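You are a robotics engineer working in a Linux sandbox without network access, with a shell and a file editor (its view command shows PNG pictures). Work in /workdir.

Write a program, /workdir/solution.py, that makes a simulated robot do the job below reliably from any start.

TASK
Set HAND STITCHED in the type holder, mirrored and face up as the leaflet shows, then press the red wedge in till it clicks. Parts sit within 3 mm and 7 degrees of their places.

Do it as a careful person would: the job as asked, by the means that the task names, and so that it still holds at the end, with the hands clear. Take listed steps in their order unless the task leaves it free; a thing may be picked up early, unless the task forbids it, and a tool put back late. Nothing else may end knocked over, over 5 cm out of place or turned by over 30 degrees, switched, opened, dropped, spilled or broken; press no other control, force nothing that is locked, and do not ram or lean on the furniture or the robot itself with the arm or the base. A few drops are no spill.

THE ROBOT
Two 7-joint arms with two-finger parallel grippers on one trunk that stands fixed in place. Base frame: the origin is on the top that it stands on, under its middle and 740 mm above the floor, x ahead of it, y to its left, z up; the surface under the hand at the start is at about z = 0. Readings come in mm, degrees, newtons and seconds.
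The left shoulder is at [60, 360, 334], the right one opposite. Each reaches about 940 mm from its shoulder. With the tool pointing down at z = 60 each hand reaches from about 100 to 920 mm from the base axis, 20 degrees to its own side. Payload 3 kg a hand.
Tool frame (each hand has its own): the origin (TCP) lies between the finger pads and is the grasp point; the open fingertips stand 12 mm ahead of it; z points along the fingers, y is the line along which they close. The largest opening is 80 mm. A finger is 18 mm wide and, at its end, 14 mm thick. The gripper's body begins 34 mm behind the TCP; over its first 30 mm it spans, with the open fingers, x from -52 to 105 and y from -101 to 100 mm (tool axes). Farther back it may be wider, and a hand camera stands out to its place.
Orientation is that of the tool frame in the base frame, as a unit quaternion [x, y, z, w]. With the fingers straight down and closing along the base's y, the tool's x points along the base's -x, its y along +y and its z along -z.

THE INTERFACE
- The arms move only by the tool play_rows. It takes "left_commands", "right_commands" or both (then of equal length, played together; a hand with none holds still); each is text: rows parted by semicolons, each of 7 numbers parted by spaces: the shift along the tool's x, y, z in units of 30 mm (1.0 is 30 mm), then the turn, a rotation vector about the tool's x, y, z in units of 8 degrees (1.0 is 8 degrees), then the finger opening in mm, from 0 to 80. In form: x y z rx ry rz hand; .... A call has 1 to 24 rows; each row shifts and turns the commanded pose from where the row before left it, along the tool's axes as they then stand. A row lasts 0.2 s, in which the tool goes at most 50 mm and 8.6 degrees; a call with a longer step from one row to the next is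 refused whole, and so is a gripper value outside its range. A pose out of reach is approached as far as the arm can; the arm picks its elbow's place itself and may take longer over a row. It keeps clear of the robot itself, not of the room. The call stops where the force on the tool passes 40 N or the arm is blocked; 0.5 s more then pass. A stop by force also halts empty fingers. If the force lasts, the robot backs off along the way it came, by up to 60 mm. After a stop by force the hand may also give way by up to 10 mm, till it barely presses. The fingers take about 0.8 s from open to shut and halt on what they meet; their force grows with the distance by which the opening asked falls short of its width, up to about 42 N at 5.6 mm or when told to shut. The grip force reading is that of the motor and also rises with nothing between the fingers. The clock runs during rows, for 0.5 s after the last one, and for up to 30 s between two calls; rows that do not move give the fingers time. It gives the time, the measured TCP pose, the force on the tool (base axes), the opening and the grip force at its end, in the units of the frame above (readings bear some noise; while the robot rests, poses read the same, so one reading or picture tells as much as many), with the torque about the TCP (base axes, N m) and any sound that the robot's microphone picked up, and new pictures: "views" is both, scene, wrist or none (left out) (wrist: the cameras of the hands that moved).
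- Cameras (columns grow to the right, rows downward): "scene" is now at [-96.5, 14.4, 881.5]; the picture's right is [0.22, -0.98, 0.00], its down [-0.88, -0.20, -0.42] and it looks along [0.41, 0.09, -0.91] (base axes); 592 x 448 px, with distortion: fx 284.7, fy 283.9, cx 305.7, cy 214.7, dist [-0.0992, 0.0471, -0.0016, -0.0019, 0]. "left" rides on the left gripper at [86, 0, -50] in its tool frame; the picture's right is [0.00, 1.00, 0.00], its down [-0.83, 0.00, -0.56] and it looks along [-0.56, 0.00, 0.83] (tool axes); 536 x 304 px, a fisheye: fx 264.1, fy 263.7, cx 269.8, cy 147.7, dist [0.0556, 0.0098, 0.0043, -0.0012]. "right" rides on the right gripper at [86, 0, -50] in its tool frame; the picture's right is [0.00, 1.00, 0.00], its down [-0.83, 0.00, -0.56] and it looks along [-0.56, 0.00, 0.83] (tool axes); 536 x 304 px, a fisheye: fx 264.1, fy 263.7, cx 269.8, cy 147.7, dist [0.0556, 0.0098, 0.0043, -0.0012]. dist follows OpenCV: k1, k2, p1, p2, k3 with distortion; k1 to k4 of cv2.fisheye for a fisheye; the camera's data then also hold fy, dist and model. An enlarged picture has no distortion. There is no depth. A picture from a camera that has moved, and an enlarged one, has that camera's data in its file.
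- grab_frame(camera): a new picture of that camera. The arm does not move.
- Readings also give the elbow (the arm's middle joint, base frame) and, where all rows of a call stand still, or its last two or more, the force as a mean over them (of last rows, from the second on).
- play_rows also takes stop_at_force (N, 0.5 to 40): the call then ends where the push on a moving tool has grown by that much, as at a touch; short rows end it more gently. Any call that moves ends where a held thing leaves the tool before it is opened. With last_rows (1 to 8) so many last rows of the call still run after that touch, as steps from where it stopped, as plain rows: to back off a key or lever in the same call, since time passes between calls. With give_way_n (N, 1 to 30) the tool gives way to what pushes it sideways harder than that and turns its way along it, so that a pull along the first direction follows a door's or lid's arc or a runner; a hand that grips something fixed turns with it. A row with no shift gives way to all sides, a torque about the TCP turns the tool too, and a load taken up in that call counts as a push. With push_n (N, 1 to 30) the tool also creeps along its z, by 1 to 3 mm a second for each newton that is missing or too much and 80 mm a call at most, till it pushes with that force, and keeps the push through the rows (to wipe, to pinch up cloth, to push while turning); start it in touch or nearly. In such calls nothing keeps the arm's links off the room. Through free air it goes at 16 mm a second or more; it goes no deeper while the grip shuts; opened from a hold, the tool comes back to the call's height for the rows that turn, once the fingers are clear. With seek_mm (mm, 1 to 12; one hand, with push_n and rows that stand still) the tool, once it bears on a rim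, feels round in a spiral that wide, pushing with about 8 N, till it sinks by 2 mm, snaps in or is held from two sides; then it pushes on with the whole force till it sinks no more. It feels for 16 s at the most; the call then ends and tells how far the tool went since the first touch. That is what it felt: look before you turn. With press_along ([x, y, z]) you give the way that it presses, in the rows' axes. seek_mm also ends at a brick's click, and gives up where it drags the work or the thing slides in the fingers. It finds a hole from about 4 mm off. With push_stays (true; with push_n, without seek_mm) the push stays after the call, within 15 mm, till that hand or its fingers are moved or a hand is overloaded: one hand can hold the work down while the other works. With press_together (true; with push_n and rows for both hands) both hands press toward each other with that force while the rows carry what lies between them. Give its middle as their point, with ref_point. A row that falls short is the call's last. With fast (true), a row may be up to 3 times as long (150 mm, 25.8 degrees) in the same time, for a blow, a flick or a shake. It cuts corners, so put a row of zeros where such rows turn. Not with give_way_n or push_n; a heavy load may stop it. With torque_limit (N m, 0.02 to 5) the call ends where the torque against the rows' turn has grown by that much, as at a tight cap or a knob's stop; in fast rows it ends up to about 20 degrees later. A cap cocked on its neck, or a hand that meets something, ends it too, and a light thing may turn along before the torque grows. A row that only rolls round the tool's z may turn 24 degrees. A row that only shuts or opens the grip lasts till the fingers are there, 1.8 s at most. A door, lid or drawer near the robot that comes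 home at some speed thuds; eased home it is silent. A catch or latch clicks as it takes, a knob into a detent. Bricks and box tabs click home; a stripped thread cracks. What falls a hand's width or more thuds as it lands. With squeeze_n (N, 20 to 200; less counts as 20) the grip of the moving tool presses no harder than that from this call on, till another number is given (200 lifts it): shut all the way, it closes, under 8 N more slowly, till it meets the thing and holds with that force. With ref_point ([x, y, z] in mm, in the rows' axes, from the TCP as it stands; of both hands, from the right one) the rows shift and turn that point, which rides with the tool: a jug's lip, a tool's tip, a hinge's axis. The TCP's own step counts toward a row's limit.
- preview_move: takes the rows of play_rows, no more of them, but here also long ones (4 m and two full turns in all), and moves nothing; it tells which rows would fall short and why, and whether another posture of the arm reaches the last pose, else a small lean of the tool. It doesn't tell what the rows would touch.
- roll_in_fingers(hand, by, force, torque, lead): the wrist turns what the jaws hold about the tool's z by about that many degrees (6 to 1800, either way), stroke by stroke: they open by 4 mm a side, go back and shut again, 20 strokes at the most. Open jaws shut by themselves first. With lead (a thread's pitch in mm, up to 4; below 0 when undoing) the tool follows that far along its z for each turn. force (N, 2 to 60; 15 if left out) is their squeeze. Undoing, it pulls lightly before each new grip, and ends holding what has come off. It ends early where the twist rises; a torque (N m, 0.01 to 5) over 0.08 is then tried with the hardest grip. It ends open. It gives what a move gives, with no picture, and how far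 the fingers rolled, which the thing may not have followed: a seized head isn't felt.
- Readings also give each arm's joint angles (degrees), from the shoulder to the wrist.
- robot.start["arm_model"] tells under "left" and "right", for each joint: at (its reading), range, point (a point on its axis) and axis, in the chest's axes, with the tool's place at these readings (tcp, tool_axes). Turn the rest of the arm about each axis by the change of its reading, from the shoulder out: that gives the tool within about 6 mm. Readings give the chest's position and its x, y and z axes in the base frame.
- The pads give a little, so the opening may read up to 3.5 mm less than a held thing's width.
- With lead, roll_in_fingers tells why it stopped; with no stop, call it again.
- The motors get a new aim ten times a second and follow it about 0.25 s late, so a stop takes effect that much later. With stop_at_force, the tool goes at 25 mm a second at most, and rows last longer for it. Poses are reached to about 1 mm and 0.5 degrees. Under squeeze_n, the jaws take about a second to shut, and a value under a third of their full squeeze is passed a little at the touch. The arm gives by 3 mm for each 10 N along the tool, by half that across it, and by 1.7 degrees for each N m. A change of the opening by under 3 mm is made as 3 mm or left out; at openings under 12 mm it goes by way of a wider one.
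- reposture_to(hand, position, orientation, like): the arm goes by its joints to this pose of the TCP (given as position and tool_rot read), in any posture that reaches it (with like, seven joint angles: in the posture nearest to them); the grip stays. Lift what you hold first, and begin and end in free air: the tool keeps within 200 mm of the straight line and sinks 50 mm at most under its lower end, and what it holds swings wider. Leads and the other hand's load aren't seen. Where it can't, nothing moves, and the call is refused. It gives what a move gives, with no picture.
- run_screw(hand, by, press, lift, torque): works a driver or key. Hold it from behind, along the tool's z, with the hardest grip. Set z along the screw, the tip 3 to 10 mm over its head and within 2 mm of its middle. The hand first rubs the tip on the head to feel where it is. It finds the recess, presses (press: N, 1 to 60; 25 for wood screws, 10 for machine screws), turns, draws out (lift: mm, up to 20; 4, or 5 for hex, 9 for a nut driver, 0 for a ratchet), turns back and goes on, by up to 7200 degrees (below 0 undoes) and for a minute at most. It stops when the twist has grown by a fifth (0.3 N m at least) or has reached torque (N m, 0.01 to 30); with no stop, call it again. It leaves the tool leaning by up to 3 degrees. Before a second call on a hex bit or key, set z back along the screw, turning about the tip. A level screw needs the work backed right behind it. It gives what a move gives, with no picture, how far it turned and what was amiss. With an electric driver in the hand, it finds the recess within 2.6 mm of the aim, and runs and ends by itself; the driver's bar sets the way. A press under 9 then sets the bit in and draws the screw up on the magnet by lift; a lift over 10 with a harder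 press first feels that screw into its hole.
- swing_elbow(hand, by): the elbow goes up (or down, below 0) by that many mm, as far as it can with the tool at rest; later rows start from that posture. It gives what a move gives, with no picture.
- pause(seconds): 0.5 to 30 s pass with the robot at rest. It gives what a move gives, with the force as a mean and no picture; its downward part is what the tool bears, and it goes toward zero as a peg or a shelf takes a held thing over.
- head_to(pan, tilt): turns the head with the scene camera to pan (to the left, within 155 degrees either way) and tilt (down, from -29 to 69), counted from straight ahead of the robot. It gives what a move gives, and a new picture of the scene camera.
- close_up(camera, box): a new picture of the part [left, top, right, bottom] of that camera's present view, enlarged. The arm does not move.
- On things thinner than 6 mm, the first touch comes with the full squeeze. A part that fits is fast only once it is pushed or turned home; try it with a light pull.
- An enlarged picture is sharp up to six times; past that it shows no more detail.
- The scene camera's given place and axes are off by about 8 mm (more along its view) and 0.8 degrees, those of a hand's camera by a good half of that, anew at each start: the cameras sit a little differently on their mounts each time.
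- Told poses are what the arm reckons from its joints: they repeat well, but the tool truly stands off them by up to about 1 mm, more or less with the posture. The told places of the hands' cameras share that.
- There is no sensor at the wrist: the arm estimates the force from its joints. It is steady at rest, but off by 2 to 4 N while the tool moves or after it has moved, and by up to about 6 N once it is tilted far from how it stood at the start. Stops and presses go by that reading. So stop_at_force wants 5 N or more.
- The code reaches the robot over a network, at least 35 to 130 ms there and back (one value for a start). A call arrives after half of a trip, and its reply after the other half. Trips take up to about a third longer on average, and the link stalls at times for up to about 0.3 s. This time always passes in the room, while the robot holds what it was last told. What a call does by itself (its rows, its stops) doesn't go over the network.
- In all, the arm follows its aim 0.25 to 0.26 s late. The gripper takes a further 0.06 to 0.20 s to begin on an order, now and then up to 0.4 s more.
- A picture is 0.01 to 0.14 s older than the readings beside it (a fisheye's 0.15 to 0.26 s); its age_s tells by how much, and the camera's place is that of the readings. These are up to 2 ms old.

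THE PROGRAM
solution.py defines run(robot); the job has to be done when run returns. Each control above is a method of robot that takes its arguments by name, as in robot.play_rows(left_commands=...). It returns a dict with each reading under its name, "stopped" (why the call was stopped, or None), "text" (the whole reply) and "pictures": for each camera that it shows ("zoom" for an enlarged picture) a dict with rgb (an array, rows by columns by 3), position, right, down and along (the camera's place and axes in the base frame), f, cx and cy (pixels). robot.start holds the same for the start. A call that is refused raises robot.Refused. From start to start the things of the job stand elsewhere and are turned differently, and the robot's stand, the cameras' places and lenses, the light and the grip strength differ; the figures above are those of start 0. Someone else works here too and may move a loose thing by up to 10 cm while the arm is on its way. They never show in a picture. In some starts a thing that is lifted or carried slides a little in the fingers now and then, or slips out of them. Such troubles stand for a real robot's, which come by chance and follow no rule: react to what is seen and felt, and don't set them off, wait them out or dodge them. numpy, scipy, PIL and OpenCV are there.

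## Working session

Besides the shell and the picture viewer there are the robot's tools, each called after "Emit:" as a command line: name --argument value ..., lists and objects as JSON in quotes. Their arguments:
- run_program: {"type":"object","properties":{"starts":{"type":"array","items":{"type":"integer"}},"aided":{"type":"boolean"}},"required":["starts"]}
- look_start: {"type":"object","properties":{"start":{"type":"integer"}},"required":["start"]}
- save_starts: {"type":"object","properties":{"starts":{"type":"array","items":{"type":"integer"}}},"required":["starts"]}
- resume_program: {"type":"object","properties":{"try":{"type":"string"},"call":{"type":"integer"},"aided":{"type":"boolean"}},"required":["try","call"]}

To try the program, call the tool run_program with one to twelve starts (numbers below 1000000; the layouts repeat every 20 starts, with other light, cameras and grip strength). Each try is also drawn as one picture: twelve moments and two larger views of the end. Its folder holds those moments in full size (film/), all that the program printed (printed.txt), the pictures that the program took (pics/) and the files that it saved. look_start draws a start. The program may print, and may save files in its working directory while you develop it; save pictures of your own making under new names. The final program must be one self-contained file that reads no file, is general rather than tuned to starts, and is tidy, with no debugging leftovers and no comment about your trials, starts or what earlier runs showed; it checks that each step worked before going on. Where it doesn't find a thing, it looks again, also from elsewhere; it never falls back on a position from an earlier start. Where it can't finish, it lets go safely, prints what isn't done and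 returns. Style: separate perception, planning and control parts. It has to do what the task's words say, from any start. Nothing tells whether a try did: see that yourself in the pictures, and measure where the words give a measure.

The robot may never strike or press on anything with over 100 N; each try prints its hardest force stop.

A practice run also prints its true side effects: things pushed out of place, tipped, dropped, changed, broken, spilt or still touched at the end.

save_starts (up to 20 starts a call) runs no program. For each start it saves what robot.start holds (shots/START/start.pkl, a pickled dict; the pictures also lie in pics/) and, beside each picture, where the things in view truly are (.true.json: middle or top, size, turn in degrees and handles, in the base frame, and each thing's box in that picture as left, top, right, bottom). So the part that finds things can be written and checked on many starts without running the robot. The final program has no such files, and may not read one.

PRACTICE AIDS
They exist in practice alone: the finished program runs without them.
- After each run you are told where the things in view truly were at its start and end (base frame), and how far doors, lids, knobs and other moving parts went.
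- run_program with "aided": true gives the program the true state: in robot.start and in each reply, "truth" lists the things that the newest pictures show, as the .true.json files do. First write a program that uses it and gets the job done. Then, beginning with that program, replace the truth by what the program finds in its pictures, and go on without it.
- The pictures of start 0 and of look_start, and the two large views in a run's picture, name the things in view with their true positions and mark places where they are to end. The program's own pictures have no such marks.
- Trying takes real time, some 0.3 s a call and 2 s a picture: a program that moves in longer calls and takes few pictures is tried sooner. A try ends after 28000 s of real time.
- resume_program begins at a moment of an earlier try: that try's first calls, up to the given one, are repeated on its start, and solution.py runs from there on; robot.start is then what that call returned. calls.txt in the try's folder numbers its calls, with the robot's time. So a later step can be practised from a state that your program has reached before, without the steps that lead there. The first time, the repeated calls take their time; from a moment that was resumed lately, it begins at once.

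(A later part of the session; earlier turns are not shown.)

```bash
cd /workdir && wc -l src/*.py && cat build.sh && cat src/00_head.py src/05_things.py src/38_bench.py src/40_arm.py
```

```text
    98 src/00_head.py
   182 src/05_things.py
    80 src/10_view.py
   108 src/20_edges.py
    29 src/22_fingers.py
   174 src/24_holder.py
   213 src/28_pieces.py
    74 src/29_fallen.py
    77 src/30_checks.py
   124 src/38_bench.py
   110 src/40_arm.py
   287 src/45_planner.py
   126 src/60_control.py
   370 src/70_job.py
  2052 total
#!/bin/sh
cd /workdir; if [ "$1" = final ]; then cat src/*.py > solution.py; else cat src/*.py dev/trace.py $@ > solution.py; fi; python -m py_compile solution.py && wc -l solution.py
"""Sets HAND STITCHED in the type holder, mirrored and face up, and locks it with the wedge.

The file has five parts: geometry and object models, perception, planning, control and the job.
Lengths are in mm, angles in degrees and forces in newtons. A pose is a 4 x 4 matrix.
"""
import copy
from collections import Counter
from contextlib import suppress
from dataclasses import dataclass, field, replace
from functools import cached_property, lru_cache
from itertools import product

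import cv2
import numpy as np
from scipy import ndimage
from scipy.spatial.transform import Rotation

# ======================================================================================
# Geometry
# ======================================================================================

HANDS = ("left", "right")
UP = np.array([0.0, 0.0, 1.0])


def pose(position=(0, 0, 0), axes=None):
    result = np.eye(4)
    result[:3, 3] = position
    if axes is not None:
        result[:3, :3] = axes
    return result


def shift(x=0.0, y=0.0, z=0.0):
    return pose((x, y, z))


def turn(x=0.0, y=0.0, z=0.0):
    """The pose that turns by a rotation vector."""
    return pose(axes=Rotation.from_rotvec([x, y, z], degrees=True).as_matrix())


def inverse(frame):
    return pose(-frame[:3, :3].T @ frame[:3, 3], frame[:3, :3].T)


def apply(frame, points):
    return np.asarray(points, float) @ frame[:3, :3].T + frame[:3, 3]


def nudged(frame, step):
    """The frame moved along and about its own axes by six numbers."""
    return frame @ shift(*step[:3]) @ turn(*step[3:])


def difference(first, second):
    """The six numbers that nudge the first frame into the second."""
    between = inverse(first) @ second
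    spin = Rotation.from_matrix(between[:3, :3]).as_rotvec(degrees=True)
    return np.concatenate([between[:3, 3], spin])


def at_height(frame, z):
    return shift(z=z - frame[2, 3]) @ frame


def wrap(angle, middle=0.0):
    return (angle - middle + 180.0) % 360.0 - 180.0 + middle


def heading(frame):
    """The turn about the vertical, read from the y axis, which stays level in a leaning tool."""
    return float(np.degrees(np.arctan2(-frame[0, 1], frame[1, 1])))


def upright(tool):
    """The tool at the same place and heading, without its lean."""
    return tool_pose(tool[:3, 3], heading(tool))


def tool_pose(position, yaw, lean=0.0):
    """A tool that points down; a positive lean lifts the camera's side and steepens its view."""
    return shift(*position) @ turn(z=yaw) @ turn(y=180.0 + lean)


def grid(*axes):
    return np.stack(np.meshgrid(*axes, indexing="ij"), -1).astype(float)


def best_scored(options):
    """Of pairs of a score and a thing, the thing with the highest score; None if there are none."""
    return max(options, key=lambda option: option[0], default=(0, None))[1]


def unit(vectors):
    return vectors / np.maximum(np.linalg.norm(vectors, axis=-1, keepdims=True), 1e-9)


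# ======================================================================================
# Models of the things
# ======================================================================================

SPACER, WEDGE, UNREAD = "_", "#", "?"
LINE = "_HAND_STITCHED_"[::-1] + WEDGE  # as set from the holder's plain end to its marked end

# The holder's parts as half length, half width and top; its x axis points to the marked end.
PLATE = (127.3, 28.0, 16.0)
RIM_OUTSIDE = (113.4, 14.35, 25.0)
RIM_INSIDE = (108.4, 9.45, 25.0)
SLOT = (107.0, 8.2, 16.0)
MARK = shift(99.0, -21.0)
WEDGE_PLACE = 99.3
TRAY_HALF, TRAY_FLOOR, TRAY_RIM = 90.0, 5.0, 10.0
BASKET_RIM = 70.0
LEAFLET_HALF, LEAFLET_SLOPE, LEAFLET_TOP = 210.0, 1.9, 275.0  # it leans back, beyond the work
RELIEF = 1.5  # how far a letter stands out of its type


def along_segments(segments, spacing, inset=0.0):
    """Points at about that spacing on each segment, with the segment's direction."""
    points, directions = [], []
    for first, last in np.asarray(segments, float):
        length = np.linalg.norm(last - first)
        count = max(1, round((length - 2 * inset) / spacing))
        steps = inset + (np.arange(count) + 0.5) * (length - 2 * inset) / count
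        points.append(first + np.outer(steps / length, last - first))
        directions.append(np.tile((last - first) / length, (count, 1)))
    return np.vstack(points), np.vstack(directions)


def loop(corners):
    return list(zip(corners, np.roll(corners, -1, axis=0)))


def rectangle(half_x, half_y, z):
    return np.array([[-half_x, -half_y, z], [half_x, -half_y, z], [half_x, half_y, z], [-half_x, half_y, z]])


def arc(x, y, half_x, half_y, first, last):
    angles = np.radians(np.linspace(first, last, 13))
    return list(zip(x + half_x * np.cos(angles), y + half_y * np.sin(angles)))


# The middle lines of the letters' strokes, as they print.
STROKES = {
    "A": [[(-4.5, -6), (-0.4, 6), (0.4, 6), (4.5, -6)], [(-3, -2.3), (3, -2.3)]],
    "C": [arc(0, 0, 4.3, 5.1, 35, 325)],
    "D": [[(0, -5), (-4.1, -5), (-4.1, 5), *arc(-0.3, 0, 4.4, 5, 90, -90)]],
    "E": [[(3.8, 5), (-3.8, 5), (-3.8, -5), (4, -5)], [(-3.8, 0), (3.3, 0)]],
    "H": [[(-3.9, -6), (-3.9, 6)], [(3.9, -6), (3.9, 6)], [(-3.9, 0), (3.9, 0)]],
    "I": [[(0, -6), (0, 6)]],
    "L": [[(-3.4, 6), (-3.4, -5), (3.8, -5)]],
    "N": [[(-4, -6), (-4, 6), (-3.4, 6), (3.4, -6), (4, -6), (4, 6)]],
    "P": [[(-3.7, -6), (-3.7, 5), *arc(0.6, 2.1, 3.1, 2.9, 90, -90), (-3.7, -0.8)]],
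    "S": [[*arc(0, 2.6, 3.6, 2.5, 15, 260), *arc(0.1, -2.5, 3.9, 2.6, 80, -168)]],
    "T": [[(-4.4, 5), (4.4, 5)], [(0, 5), (0, -6)]],
}


@dataclass(frozen=True)
class Shape:
    """A block with a tapered foot. Its origin is its middle; z points to its face."""

    metal: str
    size: tuple
    taper: tuple = (1.7, 0.8)  # height and inset
    knob: tuple = (0.0, 0.0)  # height and radius

    @property
    def half(self):
        return np.array(self.size) / 2

    @cached_property
    def rings(self):
        """The corners at the face, at the top of the taper and at the sole."""
        (x, y, z), (height, inset) = self.half, self.taper
        return rectangle(x, y, z), rectangle(x, y, height - z), rectangle(x - inset, y - inset, -z)

    @cached_property
    def parts(self):
        """The corners of each convex part."""
        height, radius = self.knob
        knob = [[(x, y, self.half[2] + rise) for x, y in arc(0, 0, reach, reach, 0, 360)]
                for rise, reach in ((0, radius), (height - 1.5, radius), (height, radius - 1.5))]
        return [np.vstack(self.rings)] + [np.vstack(knob)] * (height > 0)

    @cached_property
    def corners(self):
        letter = [rectangle(3.0, 5.0, self.half[2] + RELIEF)] * (self.metal == "brass")
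        return np.vstack(self.parts + letter)

    @cached_property
    def edges(self):
        """Points on the block's edges, their directions, and the normals of the two faces beside each."""
        face, waist, sole = self.rings
        sides = np.array([[0, -1, 0], [1, 0, 0], [0, 1, 0], [-1, 0, 0]])
        slopes = unit(sides - UP * self.taper[1] / self.taper[0])
        ends = [*loop(face), *loop(waist), *loop(sole), *zip(face, waist), *zip(waist, sole)]
        faces = [*zip(sides, [UP] * 4), *zip(sides, slopes), *zip(slopes, [-UP] * 4),
                 *zip(sides, np.roll(sides, 1, 0)), *zip(slopes, np.roll(slopes, 1, 0))]
        parts = [along_segments([pair], 1.2, 0.5) for pair in ends]
        normals = np.repeat(faces, [len(points) for points, _ in parts], axis=0)
        return *(np.vstack(part) for part in zip(*parts)), normals


SHAPES = {letter: Shape("brass", (9 if letter == "I" else 14, 15.8, 21.5)) for letter in (*STROKES, UNREAD)}
SHAPES[SPACER] = Shape("steel", (11, 15.8, 19.8))
SHAPES[WEDGE] = Shape("red", (16, 16, 22), (4.0, 2.2), (6.0, 6.8))
SYMMETRY = {"H": 2, "I": 2, "N": 2, SPACER: 2, WEDGE: 4}  # equal turns about the piece's z


@dataclass(eq=False)
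class Piece:
    kind: str
    pose: np.ndarray
    match: float = 1.0

    @property
    def shape(self):
        return SHAPES[self.kind]

    @property
    def place(self):
        return self.pose[:3, 3]

    @property
    def upright(self):
        return bool(self.pose[2, 2] > 0.98)

    @property
    def flat(self):
        """Whether one of its faces is level."""
        return bool(np.abs(self.pose[2, :3]).max() > 0.98)

    @property
    def corners(self):
        return apply(self.pose, self.shape.corners)

    @property
    def foot(self):
        return self.corners[:, 2].min()

    @property
    def box(self):
        return self.pose, self.shape.corners.min(0), self.shape.corners.max(0)

    def moved(self, step):
        """The piece shifted, and turned about its middle, in the outer frame's axes."""
        return Piece(self.kind, shift(*self.place) @ step @ shift(*-self.place) @ self.pose, self.match)

    def seen_from(self, frame):
        return Piece(self.kind, inverse(frame) @ self.pose, self.match)

    def carried_by(self, frame):
        return Piece(self.kind, frame @ self.pose, self.match)

    def resting(self, level):
        """The piece raised or lowered so that it rests on that level."""
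        return self.moved(shift(z=level - self.foot))

    def twins(self):
        """The poses in which the piece looks the same."""
        return [self.pose @ turn(z=angle) for angle in range(0, 360, 360 // SYMMETRY.get(self.kind, 1))]


def holder_boxes(holder):
    """The plate and the four walls of the slot, each as (pose, low corner, high corner)."""
    (x, y, z), (inner_x, inner_y, _) = RIM_OUTSIDE, RIM_INSIDE
    walls = [((-x, inner_y, 0), (x, y, z)), ((inner_x, -y, 0), (x, y, z))]
    plate = (holder, (-PLATE[0], -PLATE[1], 0), (*PLATE[:2], PLATE[2] - 1.0))
    return [plate] + [(side, *wall) for side in (holder, holder @ turn(z=180)) for wall in walls]


def line_piece(index):
    """A piece of the line in the holder's frame, when the line is pushed up to the plain end."""
    widths = [SHAPES[kind].size[0] for kind in LINE]
    x = WEDGE_PLACE if LINE[index] == WEDGE else sum(widths[:index]) + widths[index] / 2 - SLOT[0]
    return Piece(LINE[index], shift(x)).resting(SLOT[2])


# ======================================================================================
# Planning: what is known, and what the arms can reach
# ======================================================================================


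@dataclass
class Bench:
    """What is known to be on the table. The first count pieces of the line are set."""

    holder: np.ndarray
    trays: list
    clutter: np.ndarray
    loose: list = field(default_factory=list)
    count: int = 0

    @property
    def row(self):
        return [line_piece(index).carried_by(self.holder) for index in range(self.count)]

    def level_at(self, point):
        """The height of what a piece would rest on there, or None on clutter."""
        if within(self.holder, point, *PLATE[:2]):
            return PLATE[2]
        if any(within(tray, point, TRAY_HALF, TRAY_HALF) for tray in self.trays):
            return TRAY_FLOOR
        cell = np.clip(np.round((point - TABLE[0, 0])[:2] / CELL).astype(int), 0, np.array(self.clutter.shape) - 1)
        return None if self.clutter[tuple(cell)] > 0 else 0.0

    def boxes(self, without=None):
        """Everything that may hide a piece from view."""
        return holder_boxes(self.holder) + [piece.box for piece in self.row + self.loose if piece is not without]

    def is_free(self, points):
        """Whether a further piece could have its middle at these points."""
        free = points[..., 2] > np.where(within(self.holder, points, *PLATE[:2]), PLATE[2], 0.0) + 2.0
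        for piece in self.row + self.loose:
            free &= (np.abs(apply(inverse(piece.pose), points)) > piece.shape.half + 2.5).any(-1)
        return free

    def is_plain(self, piece):
        """Whether one view is enough for a piece: it is clearly seen to stand, and not on any step."""
        if piece.match < 0.65 or not piece.upright or within(self.holder, piece.place, PLATE[0] + 6, PLATE[1] + 6):
            return False
        inside = [within(tray, piece.place, TRAY_HALF - 12, TRAY_HALF - 12) for tray in self.trays]
        near = [within(tray, piece.place, TRAY_HALF + 8, TRAY_HALF + 8) for tray in self.trays]
        return inside == near

    def candidates(self, kind):
        """The loose pieces of that kind, or else those that may turn out to be."""
        known = [piece for piece in self.loose if piece.kind == kind]
        unread = [piece for piece in self.loose if piece.shape.metal == "brass" and not piece.upright]
        return known or (unread if SHAPES[kind].metal == "brass" else [])

    def missing(self):
        """The metals of those pieces, still to be set, that have not been seen."""
        lack = Counter(LINE[self.count:]) - Counter(piece.kind for piece in self.loose)
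        metals = Counter(SHAPES[kind].metal for kind in lack.elements())
        return set(metals - Counter(piece.shape.metal for piece in self.loose if piece.kind == UNREAD))


def box_surface(low, high, spacing):
    axes = [np.linspace(first, last, int(np.ceil((last - first) / spacing)) + 1) for first, last in zip(low, high)]
    points = grid(*axes).reshape(-1, 3)
    return points[((points == low) | (points == high)).any(1)]


# The gripper's body, its rear box, the camera and the wrist, in the tool's frame.
HAND_BOXES = (
    ((-22, -104, -56), (22, 104, -33)), ((-34, -104, -105), (34, 104, -56)), ((-56, -55, -88), (-22, 55, -46)),
    ((66, -24, -64), (97, 24, -47)), ((30, -24, -105), (112, 24, -63)), ((-48, -48, -250), (48, 48, -105)),
)


@lru_cache(maxsize=None)
def hand_points(opening):
    """Points all over the hand, in the tool's frame."""
    fingers = [apply(frame, box_surface(low, high, 4.0 if high[2] > 0 else 7.0))
               for frame, low, high in finger_boxes(np.eye(4), opening)]
    return np.vstack(fingers + [box_surface(low, high, 11.0 if high[2] > -100 else 30.0) for low, high in HAND_BOXES])


class Terrain:
    """Height maps of the table in 1 mm cells: of the work itself, and of the roughly known rest."""

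    CORNER, SIZE = np.array([-30.0, -620.0]), (780, 1400)
    ROOM = ((20.0, -515.0), (690.0, 760.0))  # the hands keep within this

    def __init__(self, bench, bases, without=None):
        heights = np.zeros(self.SIZE, np.float32)
        solids = [apply(tray, rectangle(half, half, top)) for tray in bench.trays
                  for half, top in ((TRAY_HALF + 1, TRAY_RIM), (TRAY_HALF - 6, TRAY_FLOOR))]
        solids += [apply(bench.holder, rectangle(*part)) for part in (PLATE, RIM_OUTSIDE)]
        solids += [piece.corners for piece in bench.row + bench.loose if piece is not without]
        for corners in solids:
            outline = cv2.convexHull(np.int32((corners[:, :2] - self.CORNER)[:, ::-1] * 16))
            cv2.fillConvexPoly(heights, outline, float(corners[:, 2].max()), shift=4)
        self.near, self.wide = self.grown(heights, 1), self.grown(heights, 4)
        rough = np.full(self.SIZE, 900.0, np.float32)
        low, high = self.cells(np.array(self.ROOM)).T
        rough[low[0]:high[0], low[1]:high[1]] = 0.0
        clutter = np.kron(self.grown(bench.clutter, 2), np.ones((int(CELL),) * 2, np.float32))
        x, y = self.cells(TABLE[0, 0] - CELL / 2)
        part = rough[x:x + clutter.shape[0], y:y + clutter.shape[1]]
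        np.maximum(part, clutter, out=part)
        for base in bases:
            cv2.circle(rough, self.cells(base)[::-1].tolist(), 97, 480.0, -1)
        self.rough = np.where(rough > 0, rough, -100.0)

    @staticmethod
    def grown(heights, cells):
        return cv2.dilate(heights, cv2.getStructuringElement(cv2.MORPH_ELLIPSE, (2 * cells + 1,) * 2))

    def cells(self, points):
        cells = np.clip(np.round(points[..., :2] - self.CORNER).astype(int), 0, np.array(self.SIZE) - 1)
        return np.moveaxis(cells, -1, 0)

    def clearances(self, tools, points):
        """For each tool pose, how high the points stay over the three maps: near, wide and rough."""
        tools = np.array(tools)
        placed = points @ tools[:, :3, :3].transpose(0, 2, 1) + tools[:, None, :3, 3]
        cells = tuple(self.cells(placed))
        return [(placed[..., 2] - heights[cells]).min(1) for heights in (self.near, self.wide, self.rough)]


class ArmModel:
    """Forward and inverse kinematics of one arm, for many poses at a time."""

    REST = np.array([0.0, 15.0, 0.0, 110.0, 0.0, 60.0, -45.0])
    STIFFNESS = np.array([0.1, 0.3, 1.5, 0.3, 0.6, 0.3, 0.1]) / 90.0**2
    ELBOW_LIMITS = (-450.0, -402.0)  # the least y of the upper arm's end and of the elbow joint
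    SEEDS = ((0, 20, 0, 120, 0), (-50, -20, 70, 160, 50), (50, -20, -70, 160, -50))

    def __init__(self, start, hand):
        model = start["arm_model"][hand]
        chest = pose(start["chest position"], np.array(start["chest axes"]).T)
        self.at = np.array(model["at"])
        self.limits = np.array(model["range"])
        self.points = apply(chest, model["point"])
        self.axes = unit(np.array(model["axis"]) @ chest[:3, :3].T)
        tool_axes = Rotation.from_matrix(np.array(model["tool_axes"]).T).as_matrix()
        self.tool = chest @ pose(model["tcp"], tool_axes)
        self.shoulder = self.points[0]
        self.sense = np.sign(self.axes[0, 2])

    def forward(self, joints):
        """The tool poses, and each joint's point and axis."""
        frames = np.tile(np.eye(4), (len(joints), 1, 1))
        points, axes = [], []
        for point, axis, angles in zip(self.points, self.axes, (joints - self.at).T):
            points.append(frames[:, :3, :3] @ point + frames[:, :3, 3])
            axes.append(frames[:, :3, :3] @ axis)
            link = np.tile(np.eye(4), (len(joints), 1, 1))
            link[:, :3, :3] = Rotation.from_rotvec(np.outer(angles, axis), degrees=True).as_matrix()
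            link[:, :3, 3] = point - link[:, :3, :3] @ point
            frames = frames @ link
        return frames @ self.tool, np.stack(points, 1), np.stack(axes, 1)

    def strain(self, joints):
        """How awkward each posture is, and the gradient of that."""
        low = 6.0 * np.exp((self.limits[:, 0] - joints) / 7.0)
        high = 6.0 * np.exp((joints - self.limits[:, 1]) / 7.0)
        stretch = np.zeros_like(joints)
        stretch[:, 3] = np.exp((42.0 - joints[:, 3]) / 7.0)
        bend = joints - self.REST
        value = (low + high + stretch + self.STIFFNESS * bend**2).sum(1)
        return value, (high - low - stretch) / 7.0 + 2.0 * self.STIFFNESS * bend

    def refine(self, joints, targets, rounds=45):
        for index in range(rounds):
            tools, points, axes = self.forward(joints)
            spin = Rotation.from_matrix(targets[:, :3, :3] @ tools[:, :3, :3].transpose(0, 2, 1))
            error = np.hstack([(targets - tools)[:, :3, 3] / 300.0, spin.as_rotvec()])
            swing = np.cross(axes, tools[:, None, :3, 3] - points) / 300.0
            jacobian = np.concatenate([swing, axes], 2).transpose(0, 2, 1)
            gram = jacobian @ jacobian.transpose(0, 2, 1) + 1e-3 * np.eye(6)
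            ease = -np.clip(2.5 * self.strain(joints)[1], -0.1, 0.1) * (index < rounds - 10)
            rest = error - (jacobian @ ease[..., None])[..., 0]
            step = ease + (jacobian.transpose(0, 2, 1) @ np.linalg.solve(gram, rest[..., None]))[..., 0]
            step /= np.maximum(1.0, np.abs(step).max(1, keepdims=True) / 0.3)
            joints = np.clip(joints + np.degrees(step), *self.limits.T)
        return joints, np.linalg.norm(error, axis=1) < 0.004

    def solve(self, targets):
        """The easiest posture for each pose and its strain, which is infinite out of reach."""
        targets = np.array(targets)
        away = targets[:, :2, 3] - self.shoulder[:2]
        bearing = np.degrees(np.arctan2(away[:, 1], away[:, 0]))
        yaws = np.array([heading(target) for target in targets])
        roll = wrap(self.sense * (bearing - yaws), self.limits[6].mean())
        seeds = []
        for seed in self.SEEDS:
            joints = np.tile([*seed, 40.0, 0.0], (len(targets), 1))
            joints[:, 0] += self.sense * bearing
            joints[:, 6] = roll
            seeds.append(joints)
        joints, reached = self.refine(np.vstack(seeds), np.tile(targets, (len(seeds), 1, 1)))
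        strain = self.strain(joints)[0] + np.exp(-self.elbow_room(joints) / 6.0)
        strain = np.where(reached, strain, np.inf).reshape(len(seeds), -1)
        best, index = strain.argmin(0), np.arange(len(targets))
        return joints.reshape(len(seeds), -1, 7)[best, index], strain[best, index]

    def elbow_room(self, joints):
        """How much farther the elbow may go toward the wall on the robot's right."""
        return (self.forward(joints)[1][:, 2:4, 1] - self.ELBOW_LIMITS).min(1)

    def aloft(self, tool, height):
        """The tool raised to at least that height, and so far from the shoulder that the elbow stays ahead."""
        away = tool[:2, 3] - self.shoulder[:2]
        return shift(*unit(away) * max(0.0, 380.0 - np.linalg.norm(away))) @ at_height(tool, max(tool[2, 3], height))

    def lowest_joint(self, joints):
        """How high the lowest of the elbow and wrist joints is."""
        return self.forward(np.atleast_2d(joints))[1][:, 2:6, 2].min(1)

    def sweep(self, here, roll, path, step):
        """Poses in steps from here through the path; the tool yaws the way that its roll allows."""
        poses = []
        for goal in path:
            bearings = [np.arctan2(*(end[:2, 3] - self.shoulder[:2])[::-1]) for end in (here, goal)]
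            swept = np.degrees(bearings[1] - bearings[0])
            yaw = wrap(heading(goal) - heading(here))
            if abs(yaw) + abs(swept) > 20.0:
                yaw = wrap(yaw, swept - self.sense * (self.limits[6].mean() - roll))
            roll += self.sense * (swept - yaw)
            tilt = difference(turn(z=yaw) @ here, goal)[3:]
            travel = goal[:3, 3] - here[:3, 3]
            count = int(np.ceil(max(np.linalg.norm(travel) / step, np.hypot(yaw, np.linalg.norm(tilt)) / 8.0) - 1e-6))
            for part in np.arange(1, count + 1) / max(count, 1):
                turned = turn(z=yaw * part) @ here @ turn(*tilt * part)
                poses.append(pose(here[:3, 3] + travel * part, turned[:3, :3]))
            here = goal
        return poses
```

```bash
cd /workdir && cat src/45_planner.py src/60_control.py
```

```text
# ======================================================================================
# Planning: views, grips and routes
# ======================================================================================

GRIP_HEIGHT = 23.0  # of the TCP over the foot of a standing piece, which keeps the fingers over the rim
FINGERTIP = 12.0  # how far ahead of the TCP the fingers end
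PAD_DEPTH = 7.0  # how far ahead of the TCP the pads hold it
FINGER_ROOM = 9.0  # the fingers open by this much more than a piece's width
HOVER = 48.0  # the height over a grip from which the hand looks at it
LEANS = (-35.0, 50.0)  # how far the hand can lean with its fingers at the table
TUMBLES = ((45.0, LEANS[0]), (-30.0, LEANS[1]))  # the leans at which a piece is taken up and put down


def looking_at(point, yaw, lean, distance):
    """The tool pose whose camera has that point in its middle."""
    tool = tool_pose((0, 0, 0), yaw, lean)
    return shift(*(point - apply(tool @ NOMINAL_MOUNT, [0, 0, distance]))) @ tool


def width_in(held):
    return float(np.ptp(held.corners[:, 1]))


def in_fingers(tool, piece):
    """The piece in the tool's frame, once the pads have squared and centred it."""
    held = piece.seen_from(tool)
    axis = held.pose[:3, np.abs(held.pose[1, :3]).argmax()]
    spin = Rotation.align_vectors([[0.0, np.sign(axis[1]), 0.0]], [axis])[0].as_matrix()
    pads = shift(z=PAD_DEPTH)
    held = held.carried_by(pads @ pose(axes=spin) @ inverse(pads))
    return held.moved(shift(y=-held.place[1]))


def opening_for(tool, piece):
    return round(width_in(in_fingers(tool, piece)) + FINGER_ROOM)


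def release_pose(held, goal):
    """The tool pose that brings a held piece to its goal, or just over it if the fingers reach lower."""
    tool = goal.pose @ inverse(held.pose)
    fingers = apply(tool, hand_points(round(width_in(held) + FINGER_ROOM)))[:, 2].min()
    return shift(z=max(0.0, goal.foot + 1.6 - fingers)) @ tool


def pitch_of(piece):
    """By how much a piece is turned about y from resting flat."""
    x, _, z = piece.pose[:3, np.abs(piece.pose[2, :3]).argmax()]
    return float(np.degrees(np.arctan(x / z)))


def closings(piece):
    """The tool's yaws and rolls at which the fingers close square on two faces of a piece."""
    axes = np.vstack([piece.pose[:3, :3].T, -piece.pose[:3, :3].T])
    return [np.degrees([np.arctan2(-x, y), -np.arcsin(z)]) for x, y, z in axes if abs(z) < 0.75]


def level_yaws(piece):
    """The tool's four yaws at which the fingers close square on a resting piece."""
    axis = piece.pose[:3, np.abs(piece.pose[2, :3]).argmin()]
    return np.degrees(np.arctan2(axis[1], axis[0])) + np.arange(0.0, 360.0, 90.0)


@dataclass
class Carry:
    """One piece taken up at one tool pose and put down at another; sets: into the line."""

    cost: float
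    hand: str
    piece: Piece
    pick: np.ndarray
    put: np.ndarray
    sets: bool = False

    @property
    def outcome(self):
        return in_fingers(self.pick, self.piece).carried_by(self.put)


def cost_of(carry):
    return carry.cost


class Planner:
    """Chooses hands and poses. A cost under about 1 is easy; an infinite one is impossible."""

    def __init__(self, arms):
        self.arms = arms
        self.bench = None
        self.failures = []  # (hand, tool pose) at which something went wrong
        self.setbacks = 0  # since the last progress; the more there are, the more the choices vary
        self.dice = np.random.default_rng(0)

    def terrain(self, without=None):
        return Terrain(self.bench, [arm.shoulder for arm in self.arms.values()], without)

    def costs(self, hand, tools, opening, terrain):
        """The cost of each pose: the arm's strain and how near the hand comes to other things."""
        near, wide, rough = terrain.clearances(tools, hand_points(opening))
        costs = np.where((near > 1.0) & (rough > -3.0), (wide < 1.5) + np.exp((3.0 - rough.clip(-3.0)) / 3.0), np.inf)
        free = np.flatnonzero(np.isfinite(costs))
        if len(free):
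            joints, strain = self.arms[hand].solve([tools[index] for index in free])
            costs[free] += strain + np.exp((150.0 - self.arms[hand].lowest_joint(joints)) / 15.0)
        for name, failed in self.failures:
            if name == hand:
                costs += [2.0 * (np.abs(difference(failed, tool)) < 20.0).all() for tool in tools]
        variation = self.dice.uniform(0.0, 0.4 * max(self.setbacks - 1, 0), len(costs))
        return np.where(costs < 8.0, costs + variation, np.inf)

    def best_of(self, tools, extra, opening, busy):
        """The hand and the pose among these that cost least, or None."""
        terrain, options = self.terrain(), []
        for hand in HANDS:
            costs = self.costs(hand, tools, opening, terrain) + extra
            options.append((costs.min() + 0.4 * (hand != busy), hand, tools[costs.argmin()]))
        cost, hand, tool = min(options, key=lambda option: option[0])
        return (hand, tool) if np.isfinite(cost) else None

    def view(self, point, distance, busy, leans, tried):
        """The hand and the tool pose for a look at a point, from another side than the yaws tried; or None."""
        angles = list(product(range(0, 360, 15), leans))
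        tools = [looking_at(point, yaw, lean, distance) for yaw, lean in angles]
        extra = [0.02 * (leans[0] - lean) + sum(max(0.0, 5.0 - abs(wrap(yaw - other)) / 16) for other in tried)
                 for yaw, lean in angles]
        return self.best_of(tools, extra, 80, busy)

    def press(self, busy):
        """The hand and the tool pose at which shut fingers are just over the wedge's knob, or None."""
        wedge = self.bench.row[-1]
        point = (*wedge.place[:2], wedge.corners[:, 2].max() + FINGERTIP + 3.0)
        return self.best_of([tool_pose(point, yaw) for yaw in level_yaws(wedge)], 0.0, 0, busy)

    def settings(self, piece):
        """The ways to carry a standing piece straight into its place in the line.

        The fingers are wider than the piece, so they take it off its middle, clear of its neighbour.
        """
        goal = line_piece(self.bench.count).carried_by(self.bench.holder)
        aside = 9.7 - piece.shape.half[0] if self.bench.count else 0.0
        grips = [tool_pose((aside, 0, GRIP_HEIGHT - piece.shape.half[2]), yaw) for yaw in (0.0, 180.0)]
        pairs = [(twin @ grip, goal.pose @ grip) for twin in piece.twins() for grip in grips]
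        opening, terrain = round(piece.shape.size[1] + FINGER_ROOM), self.terrain(piece)
        options = []
        for hand in HANDS:
            picks = self.costs(hand, [pick for pick, _ in pairs], opening, terrain)
            puts = self.costs(hand, [shift(5.0 * goal.pose[0, 0], 5.0 * goal.pose[1, 0], 1.0) @ put
                                     for _, put in pairs], opening, terrain)
            options += [Carry(cost, hand, piece, *pair, True) for cost, pair in zip(picks + puts, pairs)]
        return options

    def free_spots(self, piece, terrain):
        """Points with room round them, as near to the piece as that allows, and a cost for each."""
        spots = grid(np.arange(230.0, 421.0, 20.0), np.arange(-300.0, 401.0, 20.0), [0.0]).reshape(-1, 3)
        cells = tuple(terrain.cells(spots))
        spots[:, 2] = terrain.near[cells]
        taken = (terrain.near > TRAY_FLOOR) | (terrain.rough > 0)
        room = cv2.distanceTransform(np.uint8(~taken), cv2.DIST_L2, 5)[cells]
        costs = np.clip(1 - room / 60.0, 0, 1) + np.linalg.norm(spots - piece.place, axis=1) / 600
        costs[room <= 25.0] = np.inf
        chosen = []
        while len(chosen) < 12 and np.isfinite(costs.min()):
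            chosen.append((costs.min(), spots[costs.argmin()]))
            costs[np.linalg.norm(spots - chosen[-1][1], axis=1) < 35.0] = np.inf
        return chosen

    def put_downs(self, piece, grips):
        """The ways to take a piece up and put it down elsewhere; a grip is (cost, tool pose, later lean)."""
        terrain, options = self.terrain(piece), []
        spots = self.free_spots(piece, terrain)
        for hand in HANDS:
            usable = []
            for opening in {opening_for(pick, piece) for _, pick, _ in grips}:
                alike = [grip for grip in grips if opening_for(grip[1], piece) == opening]
                costs = self.costs(hand, [pick for _, pick, _ in alike], opening, terrain)
                usable += [(cost + grip[0], *grip[1:], opening) for cost, grip in zip(costs, alike) if cost < np.inf]
            for cost, pick, lean, opening in sorted(usable, key=lambda grip: grip[0])[:2] if spots else ():
                held, puts, extra = in_fingers(pick, piece), [], []
                lean = np.clip(lean - pitch_of(held.carried_by(tool_pose((0, 0, 0), 0.0, lean))), *LEANS)
                for yaw in range(-180, 180, 30):
                    there = held.carried_by(tool_pose((0, 0, 0), heading(pick) + yaw, lean))
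                    tool = release_pose(held, there)
                    puts += [shift(*spot - [*there.place[:2], there.foot]) @ tool for _, spot in spots]
                    extra += [cost + spot_cost + abs(yaw) / 900.0 + tool[2, 3] / 2 for spot_cost, _ in spots]
                costs = self.costs(hand, puts, opening, terrain) + extra
                options += [Carry(total, hand, piece, pick, put) for total, put in zip(costs, puts)]
        return options

    def tumbles(self, piece):
        """The ways to turn a piece by about a right angle, toward standing, between two leans of the hand."""
        grips, top = [], piece.corners[:, 2].max()
        for yaw in level_yaws(piece):
            ahead = turn(z=yaw)[:3, 0]
            for lean, later in TUMBLES:
                down = -np.sign(lean) * ahead
                if down @ piece.pose[:3, 2] < -0.5 or piece.pose[2, 2] < -0.5:
                    end = ((piece.corners - piece.place) @ down).max()
                    point = piece.place + down * (end - min(22.0, 2 * end + 6.0))
                    grips.append((0.0, tool_pose((*point[:2], max(piece.foot + 17.5, top - 2.0)), yaw, lean), later))
        return self.put_downs(piece, grips)

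    def transfers(self, piece):
        """The ways to move a piece to a free spot; in a tight spot the hand is tilted, or takes it higher up."""
        top, terrain, grips = piece.corners[:, 2].max(), self.terrain(piece), []
        pads = (*piece.place[:2], piece.foot + np.clip(top - piece.foot - PAD_DEPTH, 7.5, 15.0))
        for yaw, square in closings(piece):
            tilts = [tilt for tilt in product((0, 25), range(-30, 31, 6), (0, -5, 5)) if abs(tilt[1] - square) < 22.0]
            tools = [tool_pose(pads, yaw, lean) @ turn(x=roll) @ shift(aside, 0, -PAD_DEPTH)
                     for lean, roll, aside in tilts]
            opening = opening_for(tool_pose(pads, yaw) @ turn(x=square), piece)
            rises = np.maximum(1.1 - terrain.clearances(tools, hand_points(opening))[0], 0.0) if tools else []
            for tool, rise, (lean, roll, aside) in zip(tools, rises, tilts):
                if pads[2] + rise < top + 1.5:
                    on_face = abs(piece.pose[:3, 2] @ tool[:3, 1])
                    cost = lean / 40 + ((roll - square) / 15) ** 2 + abs(aside) / 10 + rise / 4 + on_face
                    grips.append((cost, shift(z=rise) @ tool, lean))
        return self.put_downs(piece, grips)

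    def advances(self, piece):
        options = self.settings(piece) if piece.upright else self.tumbles(piece) if piece.flat else []
        return sorted((carry for carry in options if np.isfinite(carry.cost)), key=cost_of)

    def detour(self, piece):
        """The best transfer after which the piece can be advanced, or None."""
        options = []
        for carry in sorted(self.transfers(piece), key=cost_of)[:40:4]:
            if np.isfinite(carry.cost) and len(options) < 3:
                before = piece.pose
                piece.pose = carry.outcome.pose
                options += [replace(carry, cost=carry.cost + then.cost + 1.0) for then in self.advances(piece)[:1]]
                piece.pose = before
        return min(options, key=cost_of, default=None)

    def ways(self, pieces):
        options = [carry for piece in pieces for carry in self.advances(piece)[:4]]
        if min(map(cost_of, options), default=np.inf) > 3.0:
            options += filter(None, map(self.detour, pieces))
        return options

    def clearings(self, pieces):
        """The ways to move a neighbour off that hinders one of the pieces. Spare types are left alone."""
        options, loose = [], self.bench.loose
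        for other in loose:
            near = [piece for piece in pieces if 0 < np.linalg.norm(piece.place - other.place) < 60.0]
            move = near and other.kind in LINE and min(self.transfers(other), key=cost_of, default=None)
            if move and np.isfinite(move.cost):
                self.bench.loose = [piece for piece in loose if piece is not other]
                options += [replace(move, cost=move.cost + then.cost + 1.0) for then in self.ways(near)]
                self.bench.loose = loose
        return options

    def next_carry(self, busy):
        """The best step toward setting the next piece of the line, or None. What fell on the holder goes first."""
        strays = [piece for piece in self.bench.loose if within(self.bench.holder, piece.place, *PLATE[:2])]
        options = [carry for piece in strays for carry in self.transfers(piece) if np.isfinite(carry.cost)]
        if not options:
            pieces = self.bench.candidates(LINE[self.bench.count])
            options = self.ways(pieces)
            if min(map(cost_of, options), default=np.inf) > 6.0:
                options += self.clearings(pieces)
        return min(options, key=lambda carry: carry.cost + 0.3 * (carry.hand != busy), default=None)

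    def route(self, hand, start, roll, goal, opening, held=None):
        """Poses that lead to the goal over everything, as low as that can be done."""
        terrain, points = self.terrain(), hand_points(opening)
        if held:
            points = np.vstack([points, apply(held.pose, box_surface(*held.box[1:], 4.0))])
        _, wide, rough = terrain.clearances([start, goal], points)
        margins = min(6.0, wide.min()), min(10.0, rough.min())
        alike = np.linalg.norm(difference(start, goal)[3:]) < 40.0
        options = []
        for height in (0.0, 90.0, 120.0, 160.0, 220.0, 300.0):
            first, last = (at_height(end, max(end[2, 3], height)) for end in (start, goal))
            ways = [[] if alike else [upright(first), upright(last)]]
            for side in (0.5, 0.2, 0.8):
                y, z = (first + side * (last - first))[1:3, 3]
                near, far = (pose((320.0, y, z), end[:3, :3]) for end in (start, goal))
                ways.append([near, upright(near), upright(far), far])
            for way in ways:
                path = [first, *way, last, goal]
                _, wide, rough = terrain.clearances(self.arms[hand].sweep(start, roll, path, 15.0) + [goal], points)
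                lack = max(margins[0] - wide.min(), margins[1] - rough.min())
                if lack < 0.5:
                    return path
                options.append((lack + height / 100.0, path))
        return min(options, key=lambda option: option[0])[1]


# ======================================================================================
# Control
# ======================================================================================

ROW_UNITS = (30.0, 30.0, 30.0, 8.0, 8.0, 8.0)
LOFT = 200.0  # from this height up, the arms go by their joints


class Trouble(Exception):
    """A step did not go as planned, so the table has to be looked over again."""


class Hand:
    """One arm with its gripper and camera."""

    def __init__(self, robot, name):
        self.robot, self.name = robot, name
        self.model = ArmModel(robot.start, name)
        self.mount = NOMINAL_MOUNT
        self.held = None  # the piece between the fingers, in the tool's frame
        self.heard = ""
        self.parked = False
        self.read(robot.start)
        self.aim, self.opening = self.tool, 80
        self.lens = View(robot.start["pictures"][name], self.tool, self.opening)

    def read(self, reply):
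        axes = Rotation.from_quat(reply[f"{self.name}_tool_rot"]).as_matrix()
        self.tool = pose(reply[f"{self.name}_position"], axes)
        self.joints = np.array(reply[f"{self.name}_joint angles"])
        self.gap = reply[f"{self.name}_finger_gap"]
        self.force = np.array(reply[f"{self.name}_contact_force"])
        self.heard += str(reply.get("heard") or "")
        return reply

    def move(self, *path, step=45.0, settle=1, **guards):
        """Follows the path; returns why it was stopped, or None."""
        poses = self.model.sweep(self.aim, self.joints[6], path, step)
        poses += (poses[-1:] or [self.aim]) * settle
        self.parked = False
        for first in range(0, len(poses), 24):
            part = [self.aim] + poses[first:first + 24]
            rows = [(*difference(here, there) / ROW_UNITS, self.opening) for here, there in zip(part, part[1:])]
            text = ";".join(" ".join(f"{number:.5f}" for number in row) for row in rows)
            stopped = self.read(self.robot.play_rows(**{f"{self.name}_commands": text}, **guards))["stopped"]
            self.aim = self.tool if stopped else part[-1]
            if self.held and self.gap < width_in(self.held) - 4.0:
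                self.held = None
                raise Trouble("a piece slipped out of the fingers")
            if stopped:
                return stopped
        return None

    def travel(self, *path, step=45.0):
        """Moves through free air, and makes sure that the tool arrives."""
        for _ in range(3):
            stopped = self.move(*path, step=step)
            if stopped:
                raise Trouble(f"the {self.name} arm was stopped: {stopped}")
            error = difference(self.aim, self.tool)
            if np.abs(error).max() < 1.5:
                self.aim = nudged(self.aim, 0.3 * error)
                return
            self.aim, path = self.tool, path[-1:]
        raise Trouble(f"the {self.name} arm falls short")

    def grip(self, opening):
        """Opens or shuts the fingers and waits for them."""
        self.opening = opening
        self.move(settle=4)

    def raise_elbow(self):
        """Brings up an elbow that has drifted aside, as it might swing right out on a long way."""
        if abs(self.joints[2]) > 40.0:
            with suppress(self.robot.Refused):
                self.read(self.robot.swing_elbow(hand=self.name, by=200.0))

    def swing_to(self, goal):
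        """Goes by the joints to a high pose, in its easiest posture; returns whether that was possible."""
        (easiest,), _ = self.model.solve([goal])
        room = self.model.elbow_room(np.linspace(self.joints, easiest, 20))
        if room.min() < min(room[0], 0.0) - 2.0:
            return False
        try:
            reply = self.robot.reposture_to(hand=self.name, position=goal[:3, 3].tolist(), like=easiest.tolist(),
                                            orientation=Rotation.from_matrix(goal[:3, :3]).as_quat().tolist())
        except self.robot.Refused:
            return False
        arrived = not self.read(reply)["stopped"] and np.abs(difference(goal, self.tool)).max() < 5.0
        self.aim, self.parked = goal if arrived else self.tool, False
        return arrived

    def park(self):
        """Rises to a resting pose in front of the shoulder, out of the other arm's way."""
        if self.parked:
            return
        x, _, z = self.aim[:3, 3]
        raised = self.model.aloft(self.aim, 330.0 if x > 470.0 else LOFT)
        if raised[2, 3] > z + 10.0:
            self.move(at_height(self.aim, max(z, 120.0)), raised)
        side = self.model.shoulder[1]
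        rest = tool_pose((390.0, side, 560.0), 0.0)
        for y in (0.0, 0.6 * side, 0.3 * side):
            if self.swing_to(rest) or self.swing_to(self.aim) and self.swing_to(rest):
                self.parked = True
                return
            self.move(tool_pose((380.0, y, raised[2, 3]), heading(raised)))
        raise Trouble(f"the {self.name} arm cannot get back to its rest")

    def look(self, box=None):
        if box is None:
            picture = self.robot.grab_frame(camera=self.name)["pictures"][self.name]
        else:
            picture = self.robot.close_up(camera=self.name, box=[int(edge) for edge in box])["pictures"]["zoom"]
        axes = np.array([picture["right"], picture["down"], picture["along"]]).T @ CAMERA_AXES.T
        tool = pose(self.tool[:3, 3], Rotation.from_matrix(axes).as_matrix())
        return View(picture, tool, self.gap, self.mount)

    def look_at(self, point, width):
        """A close-up of about that width round a point."""
        whole = self.lens.placed(self.tool, self.mount)
        side = min(width * whole.focal[0] / np.linalg.norm(point - whole.camera[:3, 3]), whole.size[1])
        centre = np.clip(whole.project(point), side / 2, whole.size - side / 2)
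        return self.look([*(centre - side / 2), *(centre + side / 2)])
```

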